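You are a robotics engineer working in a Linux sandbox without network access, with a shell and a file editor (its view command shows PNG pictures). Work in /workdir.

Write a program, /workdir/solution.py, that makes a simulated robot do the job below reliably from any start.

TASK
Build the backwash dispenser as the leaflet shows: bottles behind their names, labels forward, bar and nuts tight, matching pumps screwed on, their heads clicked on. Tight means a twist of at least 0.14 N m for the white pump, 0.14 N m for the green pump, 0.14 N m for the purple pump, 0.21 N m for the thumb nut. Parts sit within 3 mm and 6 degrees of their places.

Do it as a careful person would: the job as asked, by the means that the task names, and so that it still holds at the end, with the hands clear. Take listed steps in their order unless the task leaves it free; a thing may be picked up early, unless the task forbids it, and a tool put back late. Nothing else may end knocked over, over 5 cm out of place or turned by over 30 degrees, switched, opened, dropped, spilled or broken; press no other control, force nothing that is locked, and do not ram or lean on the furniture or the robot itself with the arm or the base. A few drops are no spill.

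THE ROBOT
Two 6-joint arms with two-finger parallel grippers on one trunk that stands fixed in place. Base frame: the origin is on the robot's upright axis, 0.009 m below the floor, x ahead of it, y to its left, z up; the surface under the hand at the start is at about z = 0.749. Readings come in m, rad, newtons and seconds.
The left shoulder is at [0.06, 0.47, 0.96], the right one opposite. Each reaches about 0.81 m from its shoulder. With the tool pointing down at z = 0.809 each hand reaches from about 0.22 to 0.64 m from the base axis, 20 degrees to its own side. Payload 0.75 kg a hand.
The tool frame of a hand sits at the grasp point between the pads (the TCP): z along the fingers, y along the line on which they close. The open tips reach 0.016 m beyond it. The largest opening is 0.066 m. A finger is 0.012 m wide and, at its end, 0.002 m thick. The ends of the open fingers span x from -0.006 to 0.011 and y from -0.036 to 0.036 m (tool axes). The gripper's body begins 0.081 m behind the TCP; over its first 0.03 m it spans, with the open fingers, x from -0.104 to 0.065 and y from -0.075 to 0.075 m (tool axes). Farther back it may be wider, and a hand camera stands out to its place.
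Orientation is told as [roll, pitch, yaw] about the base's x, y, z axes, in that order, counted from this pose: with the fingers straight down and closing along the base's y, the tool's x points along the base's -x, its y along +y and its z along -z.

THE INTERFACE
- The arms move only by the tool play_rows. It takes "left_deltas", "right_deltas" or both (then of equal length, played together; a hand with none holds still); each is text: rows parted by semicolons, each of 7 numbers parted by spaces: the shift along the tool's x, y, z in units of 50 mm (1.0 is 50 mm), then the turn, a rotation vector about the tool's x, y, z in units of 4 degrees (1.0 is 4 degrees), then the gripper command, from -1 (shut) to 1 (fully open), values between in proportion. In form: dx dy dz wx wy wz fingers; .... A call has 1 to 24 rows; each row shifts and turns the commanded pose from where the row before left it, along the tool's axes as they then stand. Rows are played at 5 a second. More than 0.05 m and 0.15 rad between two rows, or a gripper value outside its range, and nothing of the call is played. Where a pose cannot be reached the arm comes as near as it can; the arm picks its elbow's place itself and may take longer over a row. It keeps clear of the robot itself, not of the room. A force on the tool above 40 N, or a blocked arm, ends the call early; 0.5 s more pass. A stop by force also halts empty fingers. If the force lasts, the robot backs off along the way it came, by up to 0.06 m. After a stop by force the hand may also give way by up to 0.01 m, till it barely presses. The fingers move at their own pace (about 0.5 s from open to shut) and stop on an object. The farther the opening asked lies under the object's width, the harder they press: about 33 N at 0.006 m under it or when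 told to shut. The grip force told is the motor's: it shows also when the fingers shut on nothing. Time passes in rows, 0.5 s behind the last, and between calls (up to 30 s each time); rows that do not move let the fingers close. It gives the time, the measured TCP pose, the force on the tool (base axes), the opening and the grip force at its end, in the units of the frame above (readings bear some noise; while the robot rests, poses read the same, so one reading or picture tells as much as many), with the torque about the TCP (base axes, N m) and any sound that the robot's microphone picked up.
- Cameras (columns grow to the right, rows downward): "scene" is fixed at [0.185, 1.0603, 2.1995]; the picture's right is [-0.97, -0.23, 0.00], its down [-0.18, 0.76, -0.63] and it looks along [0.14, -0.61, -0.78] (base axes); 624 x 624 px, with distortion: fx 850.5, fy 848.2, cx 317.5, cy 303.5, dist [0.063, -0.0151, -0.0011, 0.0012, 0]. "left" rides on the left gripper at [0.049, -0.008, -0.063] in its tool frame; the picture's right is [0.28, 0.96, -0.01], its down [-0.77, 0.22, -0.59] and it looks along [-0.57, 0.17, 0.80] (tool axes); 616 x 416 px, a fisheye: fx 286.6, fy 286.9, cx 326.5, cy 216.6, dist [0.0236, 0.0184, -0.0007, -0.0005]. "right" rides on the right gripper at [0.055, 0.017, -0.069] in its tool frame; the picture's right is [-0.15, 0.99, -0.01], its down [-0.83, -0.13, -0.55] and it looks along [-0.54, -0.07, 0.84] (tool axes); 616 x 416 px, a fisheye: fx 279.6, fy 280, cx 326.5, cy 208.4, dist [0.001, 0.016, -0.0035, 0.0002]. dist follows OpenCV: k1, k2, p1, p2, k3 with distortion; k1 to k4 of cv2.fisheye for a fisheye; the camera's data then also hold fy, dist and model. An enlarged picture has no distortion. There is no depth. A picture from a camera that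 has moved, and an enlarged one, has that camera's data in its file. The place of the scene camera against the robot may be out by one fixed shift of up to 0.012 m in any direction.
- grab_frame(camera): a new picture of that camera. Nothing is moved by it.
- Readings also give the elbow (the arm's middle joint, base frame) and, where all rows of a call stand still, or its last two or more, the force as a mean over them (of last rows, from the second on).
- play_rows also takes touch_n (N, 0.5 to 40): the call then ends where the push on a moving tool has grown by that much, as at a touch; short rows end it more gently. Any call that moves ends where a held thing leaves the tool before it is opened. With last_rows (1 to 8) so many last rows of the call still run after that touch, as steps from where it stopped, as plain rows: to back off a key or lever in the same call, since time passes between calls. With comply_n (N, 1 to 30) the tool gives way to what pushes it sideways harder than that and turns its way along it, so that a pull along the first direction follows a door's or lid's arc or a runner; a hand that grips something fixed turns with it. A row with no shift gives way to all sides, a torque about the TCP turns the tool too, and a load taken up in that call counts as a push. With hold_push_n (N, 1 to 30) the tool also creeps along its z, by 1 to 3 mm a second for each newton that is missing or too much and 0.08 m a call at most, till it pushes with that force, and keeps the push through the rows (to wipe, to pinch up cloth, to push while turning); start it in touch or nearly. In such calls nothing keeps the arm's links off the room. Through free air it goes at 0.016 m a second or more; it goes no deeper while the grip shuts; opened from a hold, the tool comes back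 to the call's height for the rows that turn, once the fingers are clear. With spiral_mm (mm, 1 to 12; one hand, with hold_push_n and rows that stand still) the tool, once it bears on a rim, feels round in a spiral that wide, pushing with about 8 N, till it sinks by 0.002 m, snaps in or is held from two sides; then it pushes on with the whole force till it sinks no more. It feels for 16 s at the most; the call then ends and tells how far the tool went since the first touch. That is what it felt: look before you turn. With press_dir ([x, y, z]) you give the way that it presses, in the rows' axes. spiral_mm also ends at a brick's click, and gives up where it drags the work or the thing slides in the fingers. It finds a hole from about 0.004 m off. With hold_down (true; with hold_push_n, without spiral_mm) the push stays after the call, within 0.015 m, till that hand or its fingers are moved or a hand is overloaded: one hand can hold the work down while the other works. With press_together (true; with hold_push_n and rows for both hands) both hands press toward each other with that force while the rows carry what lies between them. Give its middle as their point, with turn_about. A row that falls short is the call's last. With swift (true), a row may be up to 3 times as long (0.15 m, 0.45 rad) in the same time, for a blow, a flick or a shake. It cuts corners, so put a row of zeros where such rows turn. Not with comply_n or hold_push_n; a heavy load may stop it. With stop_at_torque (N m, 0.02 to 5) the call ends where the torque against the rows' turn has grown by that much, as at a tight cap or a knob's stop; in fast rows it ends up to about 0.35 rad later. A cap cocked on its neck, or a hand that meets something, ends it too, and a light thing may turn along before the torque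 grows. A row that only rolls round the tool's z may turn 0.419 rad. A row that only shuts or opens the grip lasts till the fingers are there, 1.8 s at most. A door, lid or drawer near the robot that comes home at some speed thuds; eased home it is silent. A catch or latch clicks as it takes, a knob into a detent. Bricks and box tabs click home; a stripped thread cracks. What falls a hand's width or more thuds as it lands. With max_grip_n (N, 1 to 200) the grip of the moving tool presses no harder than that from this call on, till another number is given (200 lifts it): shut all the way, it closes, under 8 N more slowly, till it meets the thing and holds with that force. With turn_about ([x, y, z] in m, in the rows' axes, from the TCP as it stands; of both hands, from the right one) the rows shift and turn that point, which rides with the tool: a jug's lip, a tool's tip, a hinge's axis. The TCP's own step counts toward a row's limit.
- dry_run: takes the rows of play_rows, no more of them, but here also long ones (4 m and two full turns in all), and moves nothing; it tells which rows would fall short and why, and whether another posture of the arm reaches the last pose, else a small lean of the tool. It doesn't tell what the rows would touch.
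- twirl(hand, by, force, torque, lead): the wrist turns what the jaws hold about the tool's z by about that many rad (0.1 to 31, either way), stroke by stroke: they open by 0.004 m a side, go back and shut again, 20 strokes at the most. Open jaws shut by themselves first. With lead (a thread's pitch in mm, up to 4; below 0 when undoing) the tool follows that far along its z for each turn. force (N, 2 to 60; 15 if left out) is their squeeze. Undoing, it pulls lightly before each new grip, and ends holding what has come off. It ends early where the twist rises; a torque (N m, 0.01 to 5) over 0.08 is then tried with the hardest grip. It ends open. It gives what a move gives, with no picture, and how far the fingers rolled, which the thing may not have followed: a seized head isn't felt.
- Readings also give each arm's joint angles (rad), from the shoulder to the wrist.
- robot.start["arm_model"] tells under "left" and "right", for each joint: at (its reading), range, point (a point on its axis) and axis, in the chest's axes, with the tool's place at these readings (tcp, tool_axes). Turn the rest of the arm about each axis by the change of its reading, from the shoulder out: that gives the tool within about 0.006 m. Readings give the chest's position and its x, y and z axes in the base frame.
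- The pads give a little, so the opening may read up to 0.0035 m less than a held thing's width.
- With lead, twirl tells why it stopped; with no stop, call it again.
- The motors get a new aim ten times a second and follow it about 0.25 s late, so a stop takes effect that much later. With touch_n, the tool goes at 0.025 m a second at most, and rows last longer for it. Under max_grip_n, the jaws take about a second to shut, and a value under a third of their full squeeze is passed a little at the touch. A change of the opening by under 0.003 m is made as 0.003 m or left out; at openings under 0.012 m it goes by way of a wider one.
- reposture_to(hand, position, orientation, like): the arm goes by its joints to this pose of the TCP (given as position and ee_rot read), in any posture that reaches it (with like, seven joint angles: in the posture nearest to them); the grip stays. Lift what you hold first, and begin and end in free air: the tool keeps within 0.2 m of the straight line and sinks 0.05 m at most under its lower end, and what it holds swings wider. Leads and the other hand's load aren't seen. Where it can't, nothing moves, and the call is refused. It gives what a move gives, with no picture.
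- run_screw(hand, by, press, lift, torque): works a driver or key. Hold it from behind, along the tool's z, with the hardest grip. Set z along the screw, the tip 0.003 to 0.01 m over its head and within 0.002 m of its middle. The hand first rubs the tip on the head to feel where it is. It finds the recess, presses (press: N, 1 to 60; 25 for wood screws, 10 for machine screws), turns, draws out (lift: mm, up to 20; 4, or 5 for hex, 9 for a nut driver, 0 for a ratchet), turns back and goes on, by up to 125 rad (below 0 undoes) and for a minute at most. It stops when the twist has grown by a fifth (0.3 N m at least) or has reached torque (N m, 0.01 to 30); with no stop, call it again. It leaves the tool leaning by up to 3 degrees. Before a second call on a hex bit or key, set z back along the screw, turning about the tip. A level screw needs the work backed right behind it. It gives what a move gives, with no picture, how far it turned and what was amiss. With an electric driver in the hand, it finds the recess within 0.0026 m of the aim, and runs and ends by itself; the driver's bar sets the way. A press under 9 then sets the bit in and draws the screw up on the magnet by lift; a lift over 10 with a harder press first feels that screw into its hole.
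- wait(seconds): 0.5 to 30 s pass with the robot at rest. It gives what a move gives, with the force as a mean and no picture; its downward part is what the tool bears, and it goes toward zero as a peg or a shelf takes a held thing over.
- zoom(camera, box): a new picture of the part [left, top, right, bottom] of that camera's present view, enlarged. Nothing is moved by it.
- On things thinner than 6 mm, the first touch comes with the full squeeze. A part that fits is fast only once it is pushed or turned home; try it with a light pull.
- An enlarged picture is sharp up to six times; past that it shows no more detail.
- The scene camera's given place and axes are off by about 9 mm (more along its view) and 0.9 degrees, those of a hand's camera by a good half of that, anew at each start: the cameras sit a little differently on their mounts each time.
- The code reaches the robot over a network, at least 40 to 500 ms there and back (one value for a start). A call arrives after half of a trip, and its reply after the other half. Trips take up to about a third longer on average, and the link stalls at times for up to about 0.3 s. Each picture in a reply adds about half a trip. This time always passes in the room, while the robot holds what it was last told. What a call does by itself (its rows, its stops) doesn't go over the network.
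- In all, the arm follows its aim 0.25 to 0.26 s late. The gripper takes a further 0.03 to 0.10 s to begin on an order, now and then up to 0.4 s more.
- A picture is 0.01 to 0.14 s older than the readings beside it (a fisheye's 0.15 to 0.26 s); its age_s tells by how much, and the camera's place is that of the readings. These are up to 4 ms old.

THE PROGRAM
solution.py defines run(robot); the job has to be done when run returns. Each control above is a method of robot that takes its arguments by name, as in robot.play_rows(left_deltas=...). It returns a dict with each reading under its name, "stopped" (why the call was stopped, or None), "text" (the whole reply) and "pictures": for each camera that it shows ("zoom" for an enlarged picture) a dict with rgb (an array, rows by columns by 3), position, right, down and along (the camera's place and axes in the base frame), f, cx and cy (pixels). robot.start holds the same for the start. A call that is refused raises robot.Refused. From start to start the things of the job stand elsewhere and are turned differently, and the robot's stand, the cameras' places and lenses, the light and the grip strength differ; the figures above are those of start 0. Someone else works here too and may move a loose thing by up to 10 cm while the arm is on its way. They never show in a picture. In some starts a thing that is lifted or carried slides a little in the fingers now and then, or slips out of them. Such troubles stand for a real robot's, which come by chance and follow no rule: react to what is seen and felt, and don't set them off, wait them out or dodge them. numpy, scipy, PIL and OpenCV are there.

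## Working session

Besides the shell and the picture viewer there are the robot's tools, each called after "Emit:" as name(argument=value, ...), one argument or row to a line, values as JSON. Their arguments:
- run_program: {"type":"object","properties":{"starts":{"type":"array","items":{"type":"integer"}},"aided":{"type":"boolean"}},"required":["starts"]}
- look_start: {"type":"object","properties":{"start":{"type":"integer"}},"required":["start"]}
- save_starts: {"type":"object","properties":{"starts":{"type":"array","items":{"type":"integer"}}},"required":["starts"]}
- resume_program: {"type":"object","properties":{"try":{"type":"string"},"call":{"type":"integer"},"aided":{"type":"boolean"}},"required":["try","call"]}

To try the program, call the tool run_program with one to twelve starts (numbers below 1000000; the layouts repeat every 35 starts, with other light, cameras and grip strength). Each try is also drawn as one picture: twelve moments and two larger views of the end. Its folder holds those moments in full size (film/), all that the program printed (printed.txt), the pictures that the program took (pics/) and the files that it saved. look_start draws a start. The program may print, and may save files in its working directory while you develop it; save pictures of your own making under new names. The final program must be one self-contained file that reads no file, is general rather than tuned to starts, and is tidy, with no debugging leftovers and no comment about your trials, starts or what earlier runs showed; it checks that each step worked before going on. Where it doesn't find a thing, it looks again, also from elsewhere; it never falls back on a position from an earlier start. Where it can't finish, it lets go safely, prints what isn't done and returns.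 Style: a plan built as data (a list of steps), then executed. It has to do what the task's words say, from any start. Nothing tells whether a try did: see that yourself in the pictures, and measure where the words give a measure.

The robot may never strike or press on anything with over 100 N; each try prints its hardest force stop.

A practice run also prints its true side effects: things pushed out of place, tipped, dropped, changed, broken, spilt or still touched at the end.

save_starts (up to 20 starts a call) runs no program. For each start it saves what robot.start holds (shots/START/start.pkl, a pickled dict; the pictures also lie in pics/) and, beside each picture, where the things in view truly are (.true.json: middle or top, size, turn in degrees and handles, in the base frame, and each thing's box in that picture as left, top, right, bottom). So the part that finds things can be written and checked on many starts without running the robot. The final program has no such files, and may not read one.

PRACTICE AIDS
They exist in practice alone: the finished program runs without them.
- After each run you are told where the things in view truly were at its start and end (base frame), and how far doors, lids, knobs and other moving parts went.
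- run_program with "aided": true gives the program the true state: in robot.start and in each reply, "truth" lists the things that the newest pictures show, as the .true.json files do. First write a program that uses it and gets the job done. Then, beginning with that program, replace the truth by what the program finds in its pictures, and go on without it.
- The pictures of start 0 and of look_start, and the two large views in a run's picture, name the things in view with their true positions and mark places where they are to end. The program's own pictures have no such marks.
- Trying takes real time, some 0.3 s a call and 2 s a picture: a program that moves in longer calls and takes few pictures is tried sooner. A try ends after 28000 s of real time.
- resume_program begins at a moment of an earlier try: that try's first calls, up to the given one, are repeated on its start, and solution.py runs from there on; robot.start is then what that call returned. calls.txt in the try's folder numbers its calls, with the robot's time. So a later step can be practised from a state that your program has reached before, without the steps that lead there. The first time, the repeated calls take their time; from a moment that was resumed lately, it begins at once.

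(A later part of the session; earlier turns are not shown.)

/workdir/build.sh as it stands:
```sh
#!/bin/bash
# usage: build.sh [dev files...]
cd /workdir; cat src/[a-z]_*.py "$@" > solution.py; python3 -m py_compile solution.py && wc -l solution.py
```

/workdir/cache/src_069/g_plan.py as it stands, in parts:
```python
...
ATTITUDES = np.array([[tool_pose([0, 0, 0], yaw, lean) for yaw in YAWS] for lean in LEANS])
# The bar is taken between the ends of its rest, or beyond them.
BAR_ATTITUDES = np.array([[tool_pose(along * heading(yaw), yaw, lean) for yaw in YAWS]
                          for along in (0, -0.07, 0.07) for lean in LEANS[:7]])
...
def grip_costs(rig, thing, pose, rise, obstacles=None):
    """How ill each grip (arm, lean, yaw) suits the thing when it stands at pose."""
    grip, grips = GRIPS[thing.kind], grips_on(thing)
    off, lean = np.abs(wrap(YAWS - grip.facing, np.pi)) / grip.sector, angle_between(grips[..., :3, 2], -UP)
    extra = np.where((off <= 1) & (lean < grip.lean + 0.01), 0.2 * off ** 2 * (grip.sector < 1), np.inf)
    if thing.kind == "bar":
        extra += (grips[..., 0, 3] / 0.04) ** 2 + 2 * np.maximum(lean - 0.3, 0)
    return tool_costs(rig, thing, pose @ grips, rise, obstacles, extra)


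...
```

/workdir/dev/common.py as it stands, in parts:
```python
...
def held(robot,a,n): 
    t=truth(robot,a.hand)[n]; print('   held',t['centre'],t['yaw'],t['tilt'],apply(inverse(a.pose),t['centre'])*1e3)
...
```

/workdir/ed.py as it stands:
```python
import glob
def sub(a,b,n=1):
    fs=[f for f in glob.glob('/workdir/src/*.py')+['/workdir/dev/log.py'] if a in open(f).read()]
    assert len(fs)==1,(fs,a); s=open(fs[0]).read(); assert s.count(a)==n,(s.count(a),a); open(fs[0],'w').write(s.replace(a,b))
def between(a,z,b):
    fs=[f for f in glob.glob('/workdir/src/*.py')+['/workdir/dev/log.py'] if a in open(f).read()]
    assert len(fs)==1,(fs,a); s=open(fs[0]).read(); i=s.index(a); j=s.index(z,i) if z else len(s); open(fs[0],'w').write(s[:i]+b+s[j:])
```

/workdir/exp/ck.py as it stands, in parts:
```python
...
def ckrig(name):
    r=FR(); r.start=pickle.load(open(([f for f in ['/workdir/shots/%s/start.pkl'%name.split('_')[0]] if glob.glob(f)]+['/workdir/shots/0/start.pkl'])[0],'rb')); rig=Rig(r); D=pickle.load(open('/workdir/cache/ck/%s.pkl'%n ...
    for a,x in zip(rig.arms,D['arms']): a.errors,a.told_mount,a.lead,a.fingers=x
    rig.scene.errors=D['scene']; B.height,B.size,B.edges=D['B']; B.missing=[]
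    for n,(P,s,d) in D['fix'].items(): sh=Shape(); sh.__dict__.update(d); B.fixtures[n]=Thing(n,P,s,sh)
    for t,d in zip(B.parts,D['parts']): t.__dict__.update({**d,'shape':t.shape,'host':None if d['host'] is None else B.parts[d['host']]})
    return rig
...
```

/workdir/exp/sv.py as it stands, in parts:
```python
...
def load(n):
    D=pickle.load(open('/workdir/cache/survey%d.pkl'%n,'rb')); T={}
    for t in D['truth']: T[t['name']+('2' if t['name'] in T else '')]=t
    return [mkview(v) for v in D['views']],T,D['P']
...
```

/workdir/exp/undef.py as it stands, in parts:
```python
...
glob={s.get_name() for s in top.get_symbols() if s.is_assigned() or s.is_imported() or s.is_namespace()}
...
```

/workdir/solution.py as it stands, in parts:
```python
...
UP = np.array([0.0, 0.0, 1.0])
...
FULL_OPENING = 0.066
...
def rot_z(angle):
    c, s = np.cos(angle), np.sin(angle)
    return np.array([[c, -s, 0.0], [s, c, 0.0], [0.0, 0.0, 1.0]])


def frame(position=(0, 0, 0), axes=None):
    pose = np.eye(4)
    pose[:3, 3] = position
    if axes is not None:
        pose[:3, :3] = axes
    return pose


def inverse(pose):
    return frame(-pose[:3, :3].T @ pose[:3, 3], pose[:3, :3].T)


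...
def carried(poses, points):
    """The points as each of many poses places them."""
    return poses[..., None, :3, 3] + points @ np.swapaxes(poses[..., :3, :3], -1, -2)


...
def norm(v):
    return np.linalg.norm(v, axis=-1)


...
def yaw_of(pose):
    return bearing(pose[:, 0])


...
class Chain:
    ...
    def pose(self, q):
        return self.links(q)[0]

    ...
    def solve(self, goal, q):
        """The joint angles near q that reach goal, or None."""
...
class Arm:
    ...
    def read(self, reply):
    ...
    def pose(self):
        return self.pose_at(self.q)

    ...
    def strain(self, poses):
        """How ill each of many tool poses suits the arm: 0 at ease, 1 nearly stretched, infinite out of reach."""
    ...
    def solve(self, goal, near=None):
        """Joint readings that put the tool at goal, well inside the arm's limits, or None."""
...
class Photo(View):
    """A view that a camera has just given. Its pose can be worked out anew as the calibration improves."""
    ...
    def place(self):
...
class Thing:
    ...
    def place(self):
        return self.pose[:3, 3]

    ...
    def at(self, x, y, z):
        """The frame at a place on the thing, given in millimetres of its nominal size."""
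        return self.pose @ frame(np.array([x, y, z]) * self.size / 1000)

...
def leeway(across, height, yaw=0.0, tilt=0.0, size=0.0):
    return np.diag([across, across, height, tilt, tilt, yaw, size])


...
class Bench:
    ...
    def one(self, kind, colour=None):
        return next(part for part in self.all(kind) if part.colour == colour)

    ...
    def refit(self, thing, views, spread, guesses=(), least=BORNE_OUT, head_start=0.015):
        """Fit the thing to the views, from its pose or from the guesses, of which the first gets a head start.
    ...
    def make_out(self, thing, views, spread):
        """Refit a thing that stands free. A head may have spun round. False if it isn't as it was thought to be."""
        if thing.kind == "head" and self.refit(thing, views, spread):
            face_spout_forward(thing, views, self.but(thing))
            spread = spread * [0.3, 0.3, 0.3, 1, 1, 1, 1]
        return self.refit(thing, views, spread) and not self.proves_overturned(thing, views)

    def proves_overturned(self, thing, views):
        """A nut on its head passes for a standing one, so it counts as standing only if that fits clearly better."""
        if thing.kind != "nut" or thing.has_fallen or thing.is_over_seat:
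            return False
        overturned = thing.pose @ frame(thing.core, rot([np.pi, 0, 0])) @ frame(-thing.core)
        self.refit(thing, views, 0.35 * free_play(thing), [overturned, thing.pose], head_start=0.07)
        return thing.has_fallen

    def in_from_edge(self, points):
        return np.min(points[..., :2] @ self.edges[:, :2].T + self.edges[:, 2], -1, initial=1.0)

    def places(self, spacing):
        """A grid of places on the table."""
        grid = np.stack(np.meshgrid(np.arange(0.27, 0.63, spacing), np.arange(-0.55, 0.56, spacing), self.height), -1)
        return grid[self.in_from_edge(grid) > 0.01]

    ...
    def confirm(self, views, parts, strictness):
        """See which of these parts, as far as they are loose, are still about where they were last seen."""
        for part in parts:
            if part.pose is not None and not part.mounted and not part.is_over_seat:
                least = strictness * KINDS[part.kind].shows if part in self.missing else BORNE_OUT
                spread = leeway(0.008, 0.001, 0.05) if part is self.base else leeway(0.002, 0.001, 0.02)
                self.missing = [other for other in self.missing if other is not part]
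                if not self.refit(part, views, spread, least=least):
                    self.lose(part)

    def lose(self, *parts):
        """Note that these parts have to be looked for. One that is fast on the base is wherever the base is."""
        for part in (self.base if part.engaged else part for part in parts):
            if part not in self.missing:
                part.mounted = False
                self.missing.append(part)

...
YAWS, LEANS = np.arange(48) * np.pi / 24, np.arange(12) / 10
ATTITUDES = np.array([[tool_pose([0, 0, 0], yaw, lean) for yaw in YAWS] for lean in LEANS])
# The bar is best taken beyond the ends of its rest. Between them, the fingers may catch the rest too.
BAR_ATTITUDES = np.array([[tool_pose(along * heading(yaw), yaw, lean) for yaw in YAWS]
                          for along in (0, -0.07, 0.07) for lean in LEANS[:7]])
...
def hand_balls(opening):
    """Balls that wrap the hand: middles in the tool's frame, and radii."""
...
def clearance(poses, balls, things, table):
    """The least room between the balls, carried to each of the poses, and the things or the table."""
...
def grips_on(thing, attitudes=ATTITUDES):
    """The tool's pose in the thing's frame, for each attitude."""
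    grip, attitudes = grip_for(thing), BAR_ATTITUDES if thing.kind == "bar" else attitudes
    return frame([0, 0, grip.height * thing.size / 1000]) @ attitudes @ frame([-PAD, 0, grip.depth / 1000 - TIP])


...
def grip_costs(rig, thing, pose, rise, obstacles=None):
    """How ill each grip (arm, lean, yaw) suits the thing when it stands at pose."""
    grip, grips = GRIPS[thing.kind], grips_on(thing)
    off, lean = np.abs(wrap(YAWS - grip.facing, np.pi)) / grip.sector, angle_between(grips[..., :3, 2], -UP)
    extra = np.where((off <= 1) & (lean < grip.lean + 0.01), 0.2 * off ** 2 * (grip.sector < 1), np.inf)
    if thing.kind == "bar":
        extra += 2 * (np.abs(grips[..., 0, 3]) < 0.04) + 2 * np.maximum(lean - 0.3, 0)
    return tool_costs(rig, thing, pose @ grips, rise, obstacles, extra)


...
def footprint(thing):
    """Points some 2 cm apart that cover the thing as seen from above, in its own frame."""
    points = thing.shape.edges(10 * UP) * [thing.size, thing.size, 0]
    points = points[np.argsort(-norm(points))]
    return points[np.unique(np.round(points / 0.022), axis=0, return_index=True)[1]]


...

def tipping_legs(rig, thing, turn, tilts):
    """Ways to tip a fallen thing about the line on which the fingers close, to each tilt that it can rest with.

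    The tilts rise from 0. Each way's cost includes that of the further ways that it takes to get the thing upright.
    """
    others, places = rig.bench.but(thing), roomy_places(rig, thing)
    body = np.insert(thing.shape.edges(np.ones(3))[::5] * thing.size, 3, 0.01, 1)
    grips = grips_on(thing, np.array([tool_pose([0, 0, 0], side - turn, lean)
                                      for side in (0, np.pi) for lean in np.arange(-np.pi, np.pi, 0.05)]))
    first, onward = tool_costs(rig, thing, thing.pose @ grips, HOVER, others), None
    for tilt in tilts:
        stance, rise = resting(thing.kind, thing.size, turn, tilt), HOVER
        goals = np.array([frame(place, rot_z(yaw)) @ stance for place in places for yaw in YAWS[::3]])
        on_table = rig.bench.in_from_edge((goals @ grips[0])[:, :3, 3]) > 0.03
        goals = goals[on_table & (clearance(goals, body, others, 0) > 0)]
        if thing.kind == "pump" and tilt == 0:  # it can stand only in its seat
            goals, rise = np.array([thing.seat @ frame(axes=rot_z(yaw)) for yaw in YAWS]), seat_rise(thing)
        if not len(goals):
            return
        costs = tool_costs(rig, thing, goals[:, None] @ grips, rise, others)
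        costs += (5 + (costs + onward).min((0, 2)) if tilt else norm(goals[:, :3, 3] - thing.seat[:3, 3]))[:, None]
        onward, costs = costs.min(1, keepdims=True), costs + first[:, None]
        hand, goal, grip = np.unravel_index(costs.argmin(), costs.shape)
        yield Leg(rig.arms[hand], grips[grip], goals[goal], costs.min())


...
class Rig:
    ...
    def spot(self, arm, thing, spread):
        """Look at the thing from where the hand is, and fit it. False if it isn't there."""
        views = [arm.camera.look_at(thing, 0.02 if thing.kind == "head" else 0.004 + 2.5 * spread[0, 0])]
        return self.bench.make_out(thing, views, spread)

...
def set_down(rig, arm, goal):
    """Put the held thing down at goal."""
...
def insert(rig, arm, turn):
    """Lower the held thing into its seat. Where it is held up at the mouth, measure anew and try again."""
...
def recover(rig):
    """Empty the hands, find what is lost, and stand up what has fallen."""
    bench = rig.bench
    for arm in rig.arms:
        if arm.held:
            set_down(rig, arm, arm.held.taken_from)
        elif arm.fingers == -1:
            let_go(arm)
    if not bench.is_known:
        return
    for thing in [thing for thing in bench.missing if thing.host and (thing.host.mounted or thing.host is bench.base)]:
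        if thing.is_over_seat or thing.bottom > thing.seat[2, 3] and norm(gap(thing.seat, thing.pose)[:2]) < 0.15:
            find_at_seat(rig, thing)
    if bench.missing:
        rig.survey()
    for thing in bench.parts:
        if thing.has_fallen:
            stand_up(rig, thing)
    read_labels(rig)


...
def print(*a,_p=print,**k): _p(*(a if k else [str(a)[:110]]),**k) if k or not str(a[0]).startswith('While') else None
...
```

```bash
cd /workdir && n=$(grep -m1 'STEP 7' runs/076_start213/log.txt | cut -d/ -f1); W=180 N=70 ./lg 076 213 $n $((n+260))
```

```text
568 front purple bottle 1.00
568 STEP 7 lay the locking bar on cpu57
574 fit#57 base 0.63 [-0.6 0.7 -0.3 0. 0. 1.4] [339.5 -16.5 750.7] y94.3 t0.0 T[339 -17 808] y94 t0
575 fit#58 white bottle 0.80 [0.3 -1.2 -0.8 6.6 0.1 2.4] [345.2 -90.6 762.8] y94.9 t0.3 T[345 -90 818] y95 t0
575 seated white bottle True [0.1 -0.3 0.2 1.8 -5.5 9.9]
578 front white bottle 1.00
583 fit#59 base 0.62 [-0.1 -0.6 -1. 0. 0. 0.8] [339.4 -17.1 749.7] y94.4 t0.0 T[339 -17 808] y94 t0
584 fit#60 green bottle 0.80 [0.8 -0.2 0.2 1.1 -3.2 -3.9] [339.3 -18.4 762.8] y94.8 t0.3 T[339 -18 818] y94 t0
584 seated green bottle True [-0. -1.3 1.3 -1.5 -5.6 7.5]
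589 front green bottle 1.00
594 fit#61 base 0.59 [-0.2 -1.2 1.1 0. 0. -0.5] [339.2 -18.3 750.8] y94.3 t0.0 T[339 -17 808] y94 t0
595 fit#62 purple bottle 0.79 [0.6 1.7 0.1 0.7 0.5 -11.9] [333.9 55. 763.3] y94.0 t0.2 T[334 56 818] y94 t0
595 seated purple bottle True [0.3 -0.4 0.6 -2.6 -1.1 -6.5]
597 front purple bottle 1.00
597 pick bar left lean 0.0 cost 0.1 r 0.44->0.56 to [339.2 -18.3 852.4] y94.3 t0.0
601 MOVED locking bar [60. -42. 0.] yaw 1.0 tilt 0 since 597
601 fit#63 bar 0.60 [8. 10. -3.8 0. 0. 2.2] [477.9 333.9 748.4] y135.5 t0.0 T[530 283 751] y136 t0
613 lower m12.0 0.5/21.9 0.8/18.3 0.6/16.5 0.2/14.7 0.4/13.0 1.0/12.5 0.2/11.2 1.2/9.2 0.9/7.2 0.1/4.4 0.9/2.3 1.0/2.1 F [4.5 1.2 16.9]
614 grasp w40.8 g34 [427.2 377. 766.9] T[530 281 751] y137 t0
617 fit#64 bar 0.58 NO [2.6 -0.6 1.3 -4.3 -1.5 16.9] [476.9 331. 779.3] y136.8 t0.4 T[530 282 781] y137 t0
617 fit#65 bar 0.58 [2.6 -0.6 1.3 -4.3 -1.5 16.9] [476.9 331. 779.3] y136.8 t0.4 T[530 282 781] y137 t0
621 fit#66 base 0.60 [-0.2 0.4 0.2 0. 0. 3.3] [339. -17.9 751.] y94.5 t0.0 T[339 -17 808] y94 t0
622 fit#67 bar 0.58 NO [-0.2 0.8 0.1 11.1 2.9 -0.8] [215. 45. 919.9] y94.3 t0.6 T[220 -27 921] y94 t1
622 fit#68 bar 0.58 [-0.2 0.8 0.1 11.1 2.9 -0.8] [215. 45. 919.9] y94.3 t0.6 T[220 -27 921] y94 t1
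629 fit#69 base 0.58 [0.1 -0.2 -0.3 0. 0. -2.4] [339.1 -18. 750.7] y94.4 t0.0 T[339 -17 808] y94 t0
629 fit#70 base 0.60 [0.1 0.1 0. 0. 0. -2.2] [339.2 -18. 750.7] y94.3 t0.0 T[339 -17 808] y94 t0
630 fit#71 bar 0.61 NO [0.1 -1.1 -0.7 1.9 -0.5 3.4] [338.4 -17.6 900.9] y94.3 t0.7 T[344 -88 902] y94 t1
630 fit#72 bar 0.61 [0.1 -1.1 -0.7 1.9 -0.5 3.4] [338.4 -17.6 900.9] y94.3 t0.7 T[344 -88 902] y94 t1
637 lower m0.0 0.4/13.3 0.1/8.5 0.2/5.8 0.1/4.3 0.0/2.9 0.2/2.0 0.3/-0.5 F [5.1 -5.7 0.5]
638 fit#73 bar 0.57 NO [0.3 -1.5 -0.9 -4.3 -0.5 -4.6] [339.2 -19.3 881.5] y94.0 t1.5 T[344 -89 885] y94 t1
638 fit#74 bar 0.57 [0.3 -1.5 -0.9 -4.3 -0.5 -4.6] [339.2 -19.3 881.5] y94.0 t1.5 T[344 -89 885] y94 t1
639 fit#75 base 0.62 [0.3 -0.8 0.3 0. 0. 0.3] [339.5 -18.7 751.] y94.3 t0.0 T[339 -17 808] y94 t0
640 yawfix -4.3
651 lower m26.6 0.6/28.8 0.6/28.7 0.3/28.2 0.2/27.7 0.4/26.6 0.6/26.8 0.4/26.8 0.4/27.0 0.5/27.3 0.5/27.3 0.5/27.3 0.4/27.3 F [4.7 -6.4 7.4]
653 fit#76 base 0.67 [-0.1 0.3 0. 0. 0. 0.8] [339.5 -18.5 751.7] y94.3 t0.0 T[339 -17 808] y94 t0
654 fit#77 bar 0.59 NO [-0.2 0.2 -2.7 31.9 0.5 -1.2] [339.8 -18.3 899.8] y94.7 t1.0 T[345 -88 902] y95 t1
654 fit#78 bar 0.61 ALT20(0.59) [-0.3 0.9 -2.5 30.5 1.8 -1.8] [339.7 -17.5 900.] y94.6 t0.9 T[345 -88 902] y95 t1
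663 lower m0.0 0.3/16.2 0.7/11.4 0.1/8.6 0.0/6.4 0.6/4.1 1.4/2.1 0.3/1.6 0.2/1.0 0.2/0.0 F [1.7 -3.8 2.1]
664 fit#79 bar 0.62 NO [-0. 0.2 0.3 5.7 -0.1 0.1] [339.4 -18. 884.2] y94.5 t0.2 T[345 -88 886] y95 t1
664 fit#80 bar 0.62 [-0. 0.2 0.3 5.7 -0.1 0.1] [339.4 -18. 884.2] y94.5 t0.2 T[345 -88 886] y95 t1
665 fit#81 base 0.58 [0.2 -0.2 -0.7 0. 0. -0.5] [339.6 -18.6 751.] y94.3 t0.0 T[339 -17 808] y94 t0
666 yawfix 3.4
678 lower m26.6 0.7/32.7 0.9/29.8 0.7/29.8 0.2/29.8 1.0/28.3 0.2/27.8 0.1/26.4 0.9/26.3 1.0/25.5 1.0/25.2 1.0/24.9 0.7/25.1 0.6/25.4 F [5.4 -8.6 10.3]
680 fit#82 base 0.50 [0. -3.9 0.1 0. 0. -1.5] [339.6 -22.6 749.8] y94.2 t0.0 T[339 -17 808] y94 t0
681 fit#83 bar 0.59 NO [-0.7 1.5 0.9 17.4 2.6 2.5] [338.1 -14. 885.8] y94.6 t2.1 T[344 -85 885] y94 t2
681 fit#84 bar 0.59 [-0.7 1.5 0.9 17.4 2.6 2.5] [338.1 -14. 885.8] y94.6 t2.1 T[344 -85 885] y94 t2
688 lower m0.0 2.0/10.7 0.8/7.9 0.7/5.7 0.3/4.1 0.8/1.7 0.9/1.1 1.0/-0.9 F [-0.6 -0.5 1.5]
689 fit#85 bar 0.59 NO [0.5 -0.6 -0.8 -8.9 -0.4 -3.8] [339.2 -24.8 880.2] y93.7 t0.4 T[344 -96 883] y94 t0
689 fit#86 bar 0.59 [0.5 -0.6 -0.8 -8.9 -0.4 -3.8] [339.2 -24.8 880.2] y93.7 t0.4 T[344 -96 883] y94 t0
690 fit#87 base 0.61 [-0.3 2.5 -0.1 0. 0. -0.8] [339.3 -20.1 749.7] y94.2 t0.0 T[339 -17 808] y94 t0
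691 yawfix -9.0
702 lower m26.6 3.8/29.5 1.2/28.1 0.3/28.1 0.6/27.0 0.2/26.6 0.9/26.8 0.7/27.0 0.4/26.9 0.4/26.9 0.4/27.1 0.5/27.0 0.3/27.3 F [3.7 -5.1 10.5]
704 fit#88 base 0.69 [-0. -0.6 0. 0. 0. 1.4] [339.3 -20.7 750.4] y94.3 t0.0 T[339 -17 808] y94 t0
705 fit#89 bar 0.59 NO [-0.4 -0.2 -1.2 17.2 1.5 1.2] [338.5 -20.3 893.5] y94.1 t1.1 T[343 -91 894] y94 t1
705 fit#90 bar 0.59 [-0.4 -0.2 -1.2 17.2 1.5 1.2] [338.5 -20.3 893.5] y94.1 t1.1 T[343 -91 894] y94 t1
714 lower m0.0 1.9/12.5 0.6/9.6 0.4/6.3 0.3/5.0 0.3/3.0 0.7/2.0 1.1/1.1 1.0/0.9 0.3/0.2 F [2.6 -4.4 -0.9]
715 fit#91 bar 0.59 NO [0.3 -0.5 -0.5 -0.7 -1.5 -1.1] [339.7 -19.7 882.3] y94.5 t1.6 T[345 -90 886] y94 t1
715 fit#92 bar 0.59 [0.3 -0.5 -0.5 -0.7 -1.5 -1.1] [339.7 -19.7 882.3] y94.5 t1.6 T[345 -90 886] y94 t1
716 fit#93 base 0.51 [0.1 1.3 0.2 0. 0. -0.7] [339.4 -19.5 750.6] y94.2 t0.0 T[339 -17 808] y94 t0
717 yawfix 4.6
724 lower m26.6 1.6/31.1 0.3/29.1 0.7/28.3 0.4/28.5 0.0/28.7 0.4/27.3 0.4/26.8 1.0/27.0 F [3.2 -5.4 10.2]
726 fit#94 base 0.74 [-0.1 -0.3 0. 0. 0. 1.2] [339.3 -19.8 750.9] y94.3 t0.0 T[339 -17 808] y94 t0
727 fit#95 bar 0.61 NO [-0.1 1.1 -1.1 23.1 2.6 -3.1] [339.6 -17.3 902.9] y94.2 t1.4 T[345 -88 905] y94 t2
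727 fit#96 bar 0.61 [-0.1 1.1 -1.1 23.1 2.6 -3.1] [339.6 -17.3 902.9] y94.2 t1.4 T[345 -88 905] y94 t2
736 lower m0.0 1.2/16.9 0.7/11.0 1.0/7.4 0.9/4.7 0.7/2.4 1.3/1.9 0.6/1.8 0.4/0.8 0.6/-0.2 F [2.4 -2. 2.1]
737 fit#97 bar 0.60 ALT1(0.57) NO [-0. -0.1 -0.4 -1.5 1.4 -3.] [338.4 -19.6 882.5] y94.0 t0.3 T[343 -90 884] y94 t0
737 fit#98 bar 0.60 ALT1(0.57) [-0. -0.1 -0.4 -1.5 1.4 -3.] [338.4 -19.6 882.5] y94.0 t0.3 T[343 -90 884] y94 t0
738 fit#99 base 0.56 [0.4 0.2 -0.3 0. 0. -0.8] [339.6 -19.6 750.7] y94.2 t0.0 T[339 -17 808] y94 t0
739 yawfix 4.7
749 lower m26.6 1.2/32.3 0.8/29.3 1.0/28.6 0.9/28.6 0.7/28.4 0.7/27.5 0.8/27.4 0.5/27.3 1.0/26.7 0.6/26.2 0.9/26.2 F [5.2 -7.3 10.2]
```

```bash
cd /workdir && W=170 N=45 ./lg 076 213 826 1110 'pick|EXC|seated|JOG|found|lower m2|MOVED|grasp|look_for|!!'; echo; W=170 N=40 ./lg 076 210 370 500 'pick|EXC|seated|JOG|found|lower m2|MOVED|grasp|fit.* bar|!!'; echo; W=170 N=14 ./lg 076 202 640 790 'pick|EXC|seated|JOG|lower m2|!!'; grep -n "BORNE_OUT =" src/*.py; grep -n "KINDS = " -A12 src/d_model.py
```

```text
826 EXC Setback the bar won't go in
842 look_for
869 found bar [477.3 335. 750.2] y135.8 t0.0 s0.986
874 seated white bottle True [1.2 -0.5 0. 1.1 -5.2 8.7]
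883 seated green bottle True [-0.1 -0.9 1.1 0.6 -5.2 5.3]
893 seated purple bottle True [0.6 -1.1 0.4 -2.3 -0.8 0.3]
895 pick bar left lean 0.0 cost 0.2 r 0.44->0.56 to [339.1 -18.1 852.2] y-85.7 t0.0
915 grasp w40.5 g33 [532.2 283.4 766.9] T[533 284 751] y136 t0
956 lower m26.6 0.6/30.7 1.3/29.7 0.7/29.7 0.4/29.5 0.6/28.4 0.9/27.6 0.1/27.7 0.8/26.9 0.3/25.5 0.2/24.7 0.4/23.9 0.3/22.7 0.4/20.1 0.6/18.7 0.6/16.4 0.4/14.0 0.6/11.5 0
961 seated bar False [-1.4 -0.2 11. -55.5 -12.4 -6.5]
961 JOG 0.003
971 seated bar False [-1.5 -1.3 16.1 -120.5 -7. 0.8]
993 seated bar False [-0.8 1.6 16.5 -137.5 -4.6 -11.]
993 JOG 0.004
998 seated bar False [-1. -0.3 18.5 -125.1 -1.3 -4.9]
1020 seated bar False [-0.9 1.1 17.3 -134.2 -5.3 -12.]
1020 JOG 0.006
1025 seated bar False [-0.9 2.6 17.7 -130.1 -6.8 -9.6]
1047 seated bar False [-1.8 2. 17. -139.9 -8.8 -13.9]
1047 EXC Setback the bar doesn't sit right
1052 seated bar False [0.5 0.9 14.3 -106.4 -54. 3.2]
1052 pick bar right lean 0.0 cost 0.1 r 0.53->0.53 to [339.3 -17.3 850.8] y-85.6 t0.0
1068 grasp w40.5 g33 [343.1 -80.1 885.5] T[334 55 861] y-86 t8
1071 MOVED purple toner bottle [0. -2. 7.] yaw 0.0 tilt 2 since 1056
1073 MOVED purple toner bottle [110. -15. -51.] yaw -16.0 tilt 90 since 1071
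1102 lower m26.6 1.2/29.6 0.5/29.0 0.6/28.7 0.6/26.9 1.2/28.0 1.2/24.9 1.1/24.8 0.8/21.3 0.6/21.6 2.7/22.3 2.4/22.9 F [2.9 3.4 9.5]

371 fit#37 bar 0.89 ALT4(0.87) [-0.1 0.3 -4.2 46. 32.6 1.3] [270.7 -9.3 907.5] y-57.5 t2.9 T[273 -9 913] y-57 t3
378 fit#40 bar 0.87 [-0.3 -0.1 0.7 -0.7 2.1 0.7] [375.3 -25.6 894.6] y-57.4 t0.1 T[378 -25 900] y-57 t0
385 fit#41 bar 0.88 [0.2 0. -0.4 1. 2.9 0.4] [375.2 -24. 872.4] y-58.2 t0.6 T[378 -23 878] y-58 t1
403 lower m25.3 1.3/29.8 0.7/29.3 0.5/28.8 0.4/28.5 0.5/27.7 0.4/25.7 0.9/25.0 0.7/24.6 0.5/22.7 0.3/22.6 0.3/21.2 0.5/19.9 0.7/18.2 0.8/15.7 0.6/14.0 0.6/12.3 0.7/12.3 F
408 fit#44 bar 0.42 [0.6 -1.6 -0.9 -11.2 -7.1 -5.4] [375.4 -27.3 854.6] y-58.4 t2.2 T[377 -23 872] y-58 t10
408 seated bar False [0.4 -2.5 9.2 -38.1 -7.3 -14.3]
408 JOG 0.003
418 fit#46 bar 0.36 NO [1.2 -0.3 5.7 22. 4.5 -0.] [376.5 -27.6 860.3] y-58.5 t0.9 T[377 -23 872] y-58 t10
418 seated bar False [0.4 -2.5 9.2 -38.1 -7.3 -14.3]
438 fit#47 bar 0.35 NO [0.6 1.4 -12.1 37.6 7.9 14.3] [376. -25.9 842.5] y-57.6 t0.0 T[377 -23 872] y-57 t10
440 fit#49 bar 0.32 NO [0.6 1.7 5.3 13.5 -0.7 14.7] [375.9 -25.5 859.9] y-57.6 t1.5 T[377 -23 872] y-57 t10
440 seated bar False [-0.2 -1.7 9.7 -38.1 -7.3 -10.3]
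440 JOG 0.004
445 fit#51 bar 0.35 NO [1.5 -0.1 5.9 20.9 10. 15.6] [376.9 -27.4 860.5] y-57.6 t1.0 T[377 -23 872] y-57 t10
445 seated bar False [-0.4 -2.1 10.1 -38.1 -7.3 -9.7]
464 fit#52 bar 0.34 NO [2.6 1.2 -10.8 34. 7. 27.8] [378. -26. 843.8] y-56.9 t0.2 T[377 -23 872] y-57 t10
466 fit#54 bar 0.35 NO [2.4 0.7 5.8 16.7 6.6 29.1] [377.8 -26.5 860.4] y-56.8 t1.2 T[377 -23 872] y-57 t10
466 seated bar False [-0.1 -1.9 10. -38.1 -7.2 -8.9]
466 JOG 0.006
471 fit#56 bar 0.35 NO [1.9 1.1 5. 22.3 19.6 33.] [377.3 -26.1 859.6] y-56.6 t1.1 T[377 -23 872] y-57 t10
471 seated bar False [0.2 -1.6 10.8 -38.1 -7.2 -9.2]
491 fit#57 bar 0.33 ALT1(0.30) NO [-1.3 -2.2 7.4 5.4 2.3 10.8] [374.1 -29.5 862.] y-57.8 t1.9 T[378 -23 872] y-57 t10
493 fit#59 bar 0.35 NO [2.7 0.7 5.5 11.5 11.1 38.] [378.1 -26.6 860.1] y-56.3 t1.5 T[378 -23 872] y-57 t10
493 seated bar False [-0. -1.5 10.4 -38.1 -7.2 -8.9]
493 EXC Setback the bar doesn't sit right
498 fit#61 bar 0.80 [-0.1 0.1 0. -0.5 -4.3 1.2] [375. -22.9 866.7] y-57.0 t10.2 T[378 -23 872] y-57 t10
498 seated bar False [-0.5 2.7 22.8 -157.3 -85.2 10.1]
498 pick bar left lean 0.3 cost 0.1 r 0.58->0.59 to [375.5 -25.5 843.9] y-57.6 t0.0

698 lower m28.3 1.1/30.1 0.0/30.5 0.2/29.9 0.3/29.2 0.8/27.9 0.5/27.1 0.2/25.3 0.4/25.1 0.1/23.7 0.4/21.3 0.4/18.7 0.4/15.4 0.5/11.7 0.4/9.2 F [0. -1.3 10.3]
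703 seated bar False [-1.5 -0.4 17.4 -71.4 13.6 6.]
703 JOG 0.003
713 seated bar False [-0.7 0.3 16.4 -114.4 9.8 -5.7]
734 seated bar False [1.9 1.7 17.1 -113.6 14. 4.9]
734 JOG 0.004
739 seated bar False [1.6 2. 17.8 -114.4 16.1 6.4]
761 seated bar False [1.6 1.7 17.3 -114.2 12.7 3.7]
761 JOG 0.006
766 seated bar False [1.4 1.6 17.6 -114. 16.7 5.1]
788 seated bar False [1.8 1.8 17.4 -112.5 22.2 5.4]
788 EXC Setback the bar doesn't sit right
src/f_bench.py:11:BORNE_OUT = 0.42  # the least share of a thing's edges that has to show
174:KINDS = {
175-    "base": Kind(base_shape(), np.pi, 0.5, 16, 0, None, []),
176-    "stud": Kind(stud_shape(), 0, None, 6, None, 109, []),
177-    "bottle": Kind(bottle_shape(), np.pi / 2, 0.5, 48, 0, 12, [(0, np.pi / 2)]),
178-    "bar": Kind(bar_shape(), np.pi, 0.62, 3, 12, BAR_SEAT, [(0, 0)]),
179-    "pump": Kind(pump_shape(), 0, 0.48, 9, 100, 105, [(0, np.pi / 2)]),
180-    "head": Kind(head_shape(), 2 * np.pi, 0.57, 11, 0, 25.3, [(0.3, 1.48), (np.pi - 0.3, 1.48), (0, np.pi)]),
181-    "nut": Kind(nut_shape(), 0, 0.61, 8.7, 0, 0, [(0, np.pi / 2), (0, np.pi)]),
182-}
183-
184-
185-def resting(kind, size, turn, tilt):
186-    """The pose of a thing that rests on the table, turned and tilted so, against the place under its foot."""
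```

```bash
cd /workdir && cat > /tmp/e.py <<'E'
from ed import *
sub('''        extra += 2 * (np.abs(grips[..., 0, 3]) < 0.04) + 2 * np.maximum(lean - 0.3, 0)
''','''        extra += (grips[..., 0, 3] / 0.04) ** 2 + 2 * np.maximum(lean - 0.3, 0)
''')
sub('''# The bar is best taken beyond the ends of its rest. Between them, the fingers may catch the rest too.
''','''# The bar is taken between the ends of its rest, or beyond them.
''')
sub('''        return self.refit(thing, views, spread) and not self.proves_overturned(thing, views)
''','''        return self.refit(thing, views, spread) \\
            and not self.proves_overturned(thing, views) and not self.proves_slid(thing, views)

    def proves_slid(self, thing, views):
        """The bar still fits fairly well after it has slid along its length, so other places along it are tried."""
        if thing.kind != "bar" or thing.is_over_seat:
            return False
        before, guesses = thing.place, [thing.at(along, 0, 0) for along in sorted(range(-96, 97, 8), key=abs)]
        self.refit(thing, views, leeway(0.003, 0.001, 0.01), guesses, head_start=0.1)
        return norm(thing.place - before) > 0.015
''')
sub('''                if not self.refit(part, views, spread, least=least):
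                    self.lose(part)
''','''                if not self.refit(part, views, spread, least=least) or self.proves_slid(part, views):
                    self.lose(part)
''')
sub('''def tipping_legs(rig''','''def place_to_leave(rig, arm):
    """Where to put the held thing down: where it came from or, if this arm doesn't reach that, at a free place."""
    bench, thing, grip = rig.bench, arm.held, inverse(arm.hold)
    if thing.kind == "pump" or arm.solve(thing.taken_from @ grip) is not None:
        return thing.taken_from
    others = [other for other in bench.obstacles if other is not thing]
    goals = np.array([frame(place, rot_z(yaw)) for place in bench.places(0.04) for yaw in YAWS[::3]])
    body = np.insert(footprint(thing) + 0.005 * UP, 3, 0.0, 1)
    room = np.min([clearance(goals, body, others, 0), clearance(goals @ grip, hand_balls(FULL_OPENING), others, 0),
                   bench.in_from_edge(carried(goals, body[:, :3])).min(-1)], 0)
    costs = np.where(room > 0.01, arm.strain(goals @ grip) - 20 * room, np.inf)
    return goals[costs.argmin()] if np.isfinite(costs.min()) else thing.taken_from


def tipping_legs(rig''')
sub('set_down(rig, arm, arm.held.taken_from)','set_down(rig, arm, place_to_leave(rig, arm))',2)
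E
PYTHONPATH=. python3 /tmp/e.py; ./build.sh; python3 exp/undef.py | grep UNDEF; python3 exp/lint.py; awk 'length>120' solution.py; ls cache/ck | grep '^213_' | sort -t_ -k2 -n | tr '\n' ' '; grep -m1 'STEP 7' runs/076_start213/log.txt
cat > /tmp/t.py <<'E'
exec(open('/workdir/exp/ck.py').read())
import json,re
from PIL import Image
def test(run,s):
    d='runs/%s_start%d/'%(run,s); L=open(d+'log.txt').read().split('\n'); i=[k for k,l in enumerate(L) if 'STEP 7' in l][0]; t=float(L[i].split()[0].split('/')[1])
    ck=min(glob.glob('cache/ck/%d_*.pkl'%s),key=lambda f:abs(float(f.split('_')[-1][:-4])-t)); rig=ckrig(ck[9:-4]); B=rig.bench
    j=[k for k in range(i,len(L)) if 'pick bar' in L[k]][0]; arm=rig.arms['right' in L[j]]; n=int([l for l in L[j:] if 'fit#' in l][0].split('/')[0])
    R=np.load(d+'raw.npy'); arm.q=R[R[:,0]<=n][-1][2:8]; arm.width=.06
    cam=(arm.chain.pose(arm.q)@arm.told_mount)[:3,3]
    f=min(glob.glob(d+'pics/*_zoom.json'),key=lambda f:norm(json.load(open(f))['position']-cam)+1e-6*int(f.split('/')[-1].split('_')[0]))
    J=json.load(open(f)); J['rgb']=np.array(Image.open(f[:-4]+'png').convert('RGB')); arm.camera.look_at=lambda *a:Photo(arm.camera,J)
    bar=B.one('bar'); P=bar.place; S.clear(); t0=time.process_time(); r=rig.spot(arm,bar,leeway(.003,.001,.03)); print(s,r,(bar.place-P)*1e3,'%.1fs'%(time.process_time()-t0),'%.2f best other %.2f'%(S[1],max(S[6:])))
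    return rig
S=[]; _f=fit
def fit(*a): s=_f(*a); S.append(s); return s
for s in range(202,214): rig=test('076',s)
for s in range(190,202): test('075',s)
B=rig.bench; arm=rig.arms[1]; bar=B.one('bar'); bar.taken_from=bar.pose; bar.pose=bar.seat
c=grip_costs(rig,bar,bar.pose,.03)[1]; g=grips_on(bar)[np.unravel_index(c.argmin(),c.shape)]; arm.held=bar; arm.hold=inverse(g)
t0=time.process_time(); G=place_to_leave(rig,arm); print(G[:3,3],yaw_of(G),arm.solve(G@g),time.process_time()-t0)
E
timeout 200 python3 /tmp/t.py
```

```text
2796 solution.py
unused local swing {'turn'}
unknown set()
213_116.9.pkl 213_144.2.pkl 213_465.0.pkl 213_476.8.pkl 213_618.8.pkl 213_702.7.pkl 213_782.4.pkl 213_1120.2.pkl 213_1333.3.pkl 568/782 STEP 7 lay the locking bar on cpu57
202 True [0.2 0.2 0.1] 0.9s 0.82 best other 0.80
203 True [ 1.4 -0.8  0. ] 1.1s 0.83 best other 0.81
204 True [ 0.1 -1.2 -0.5] 0.9s 0.90 best other 0.83
205 True [ 0.9 -1.8 -3.5] 0.9s 0.84 best other 0.73
206 True [ 1.3  0.2 -2.9] 0.9s 0.88 best other 0.76
207 True [ 0.6 -1.7 -0.3] 0.9s 0.85 best other 0.80
208 True [-0.5 -0.9 -0.9] 1.0s 0.89 best other 0.83
209 True [ 0.4 -0.3 -1.4] 0.8s 0.91 best other 0.82
210 True [ 0.6 -0.  -2. ] 0.8s 0.87 best other 0.77
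211 True [ 0.1  0.2 -0.7] 0.8s 0.84 best other 0.82
212 True [ 0.1 -0.3  0.2] 0.8s 0.93 best other 0.87
213 False [ 61.1 -42.   -4.2] 0.8s 0.61 best other 0.90
190 True [-0.2  0.6  0.2] 0.8s 0.90 best other 0.77
191 True [-0.  -0.4 -2. ] 1.0s 0.86 best other 0.80
192 True [-0.3 -1.   0.2] 0.8s 0.93 best other 0.82
193 True [-0.1  0.3 -0. ] 0.9s 0.89 best other 0.80
194 True [ 0.  -1.7 -1.7] 0.8s 0.87 best other 0.83
195 True [-0.1  0.7 -1.3] 1.0s 0.88 best other 0.76
196 True [ 0.4 -0.7 -2.2] 0.9s 0.75 best other 0.75
197 True [ 0.1 -1.5 -1. ] 0.8s 0.91 best other 0.82
198 True [-0.8 -0.2 -1.7] 0.9s 0.88 best other 0.74
199 True [ 2.3 -0.9 -2.3] 0.9s 0.86 best other 0.81
200 True [ 0.1 -1.4 -0.3] 0.7s 0.92 best other 0.81
201 True [ 0.3 -0.  -2.5] 1.1s 0.82 best other 0.72
[ 0.6 -0.6  0.8] 0.0 [-0.2  0.8  1.4  0.1  0.7 -0.2] 0.44629102300000056
```

```bash
cd /workdir && ./build.sh && rm -rf cache/src_077 && cp -r src cache/src_077 && grep -c "dev only" solution.py
```

```text
2796 solution.py
0
```

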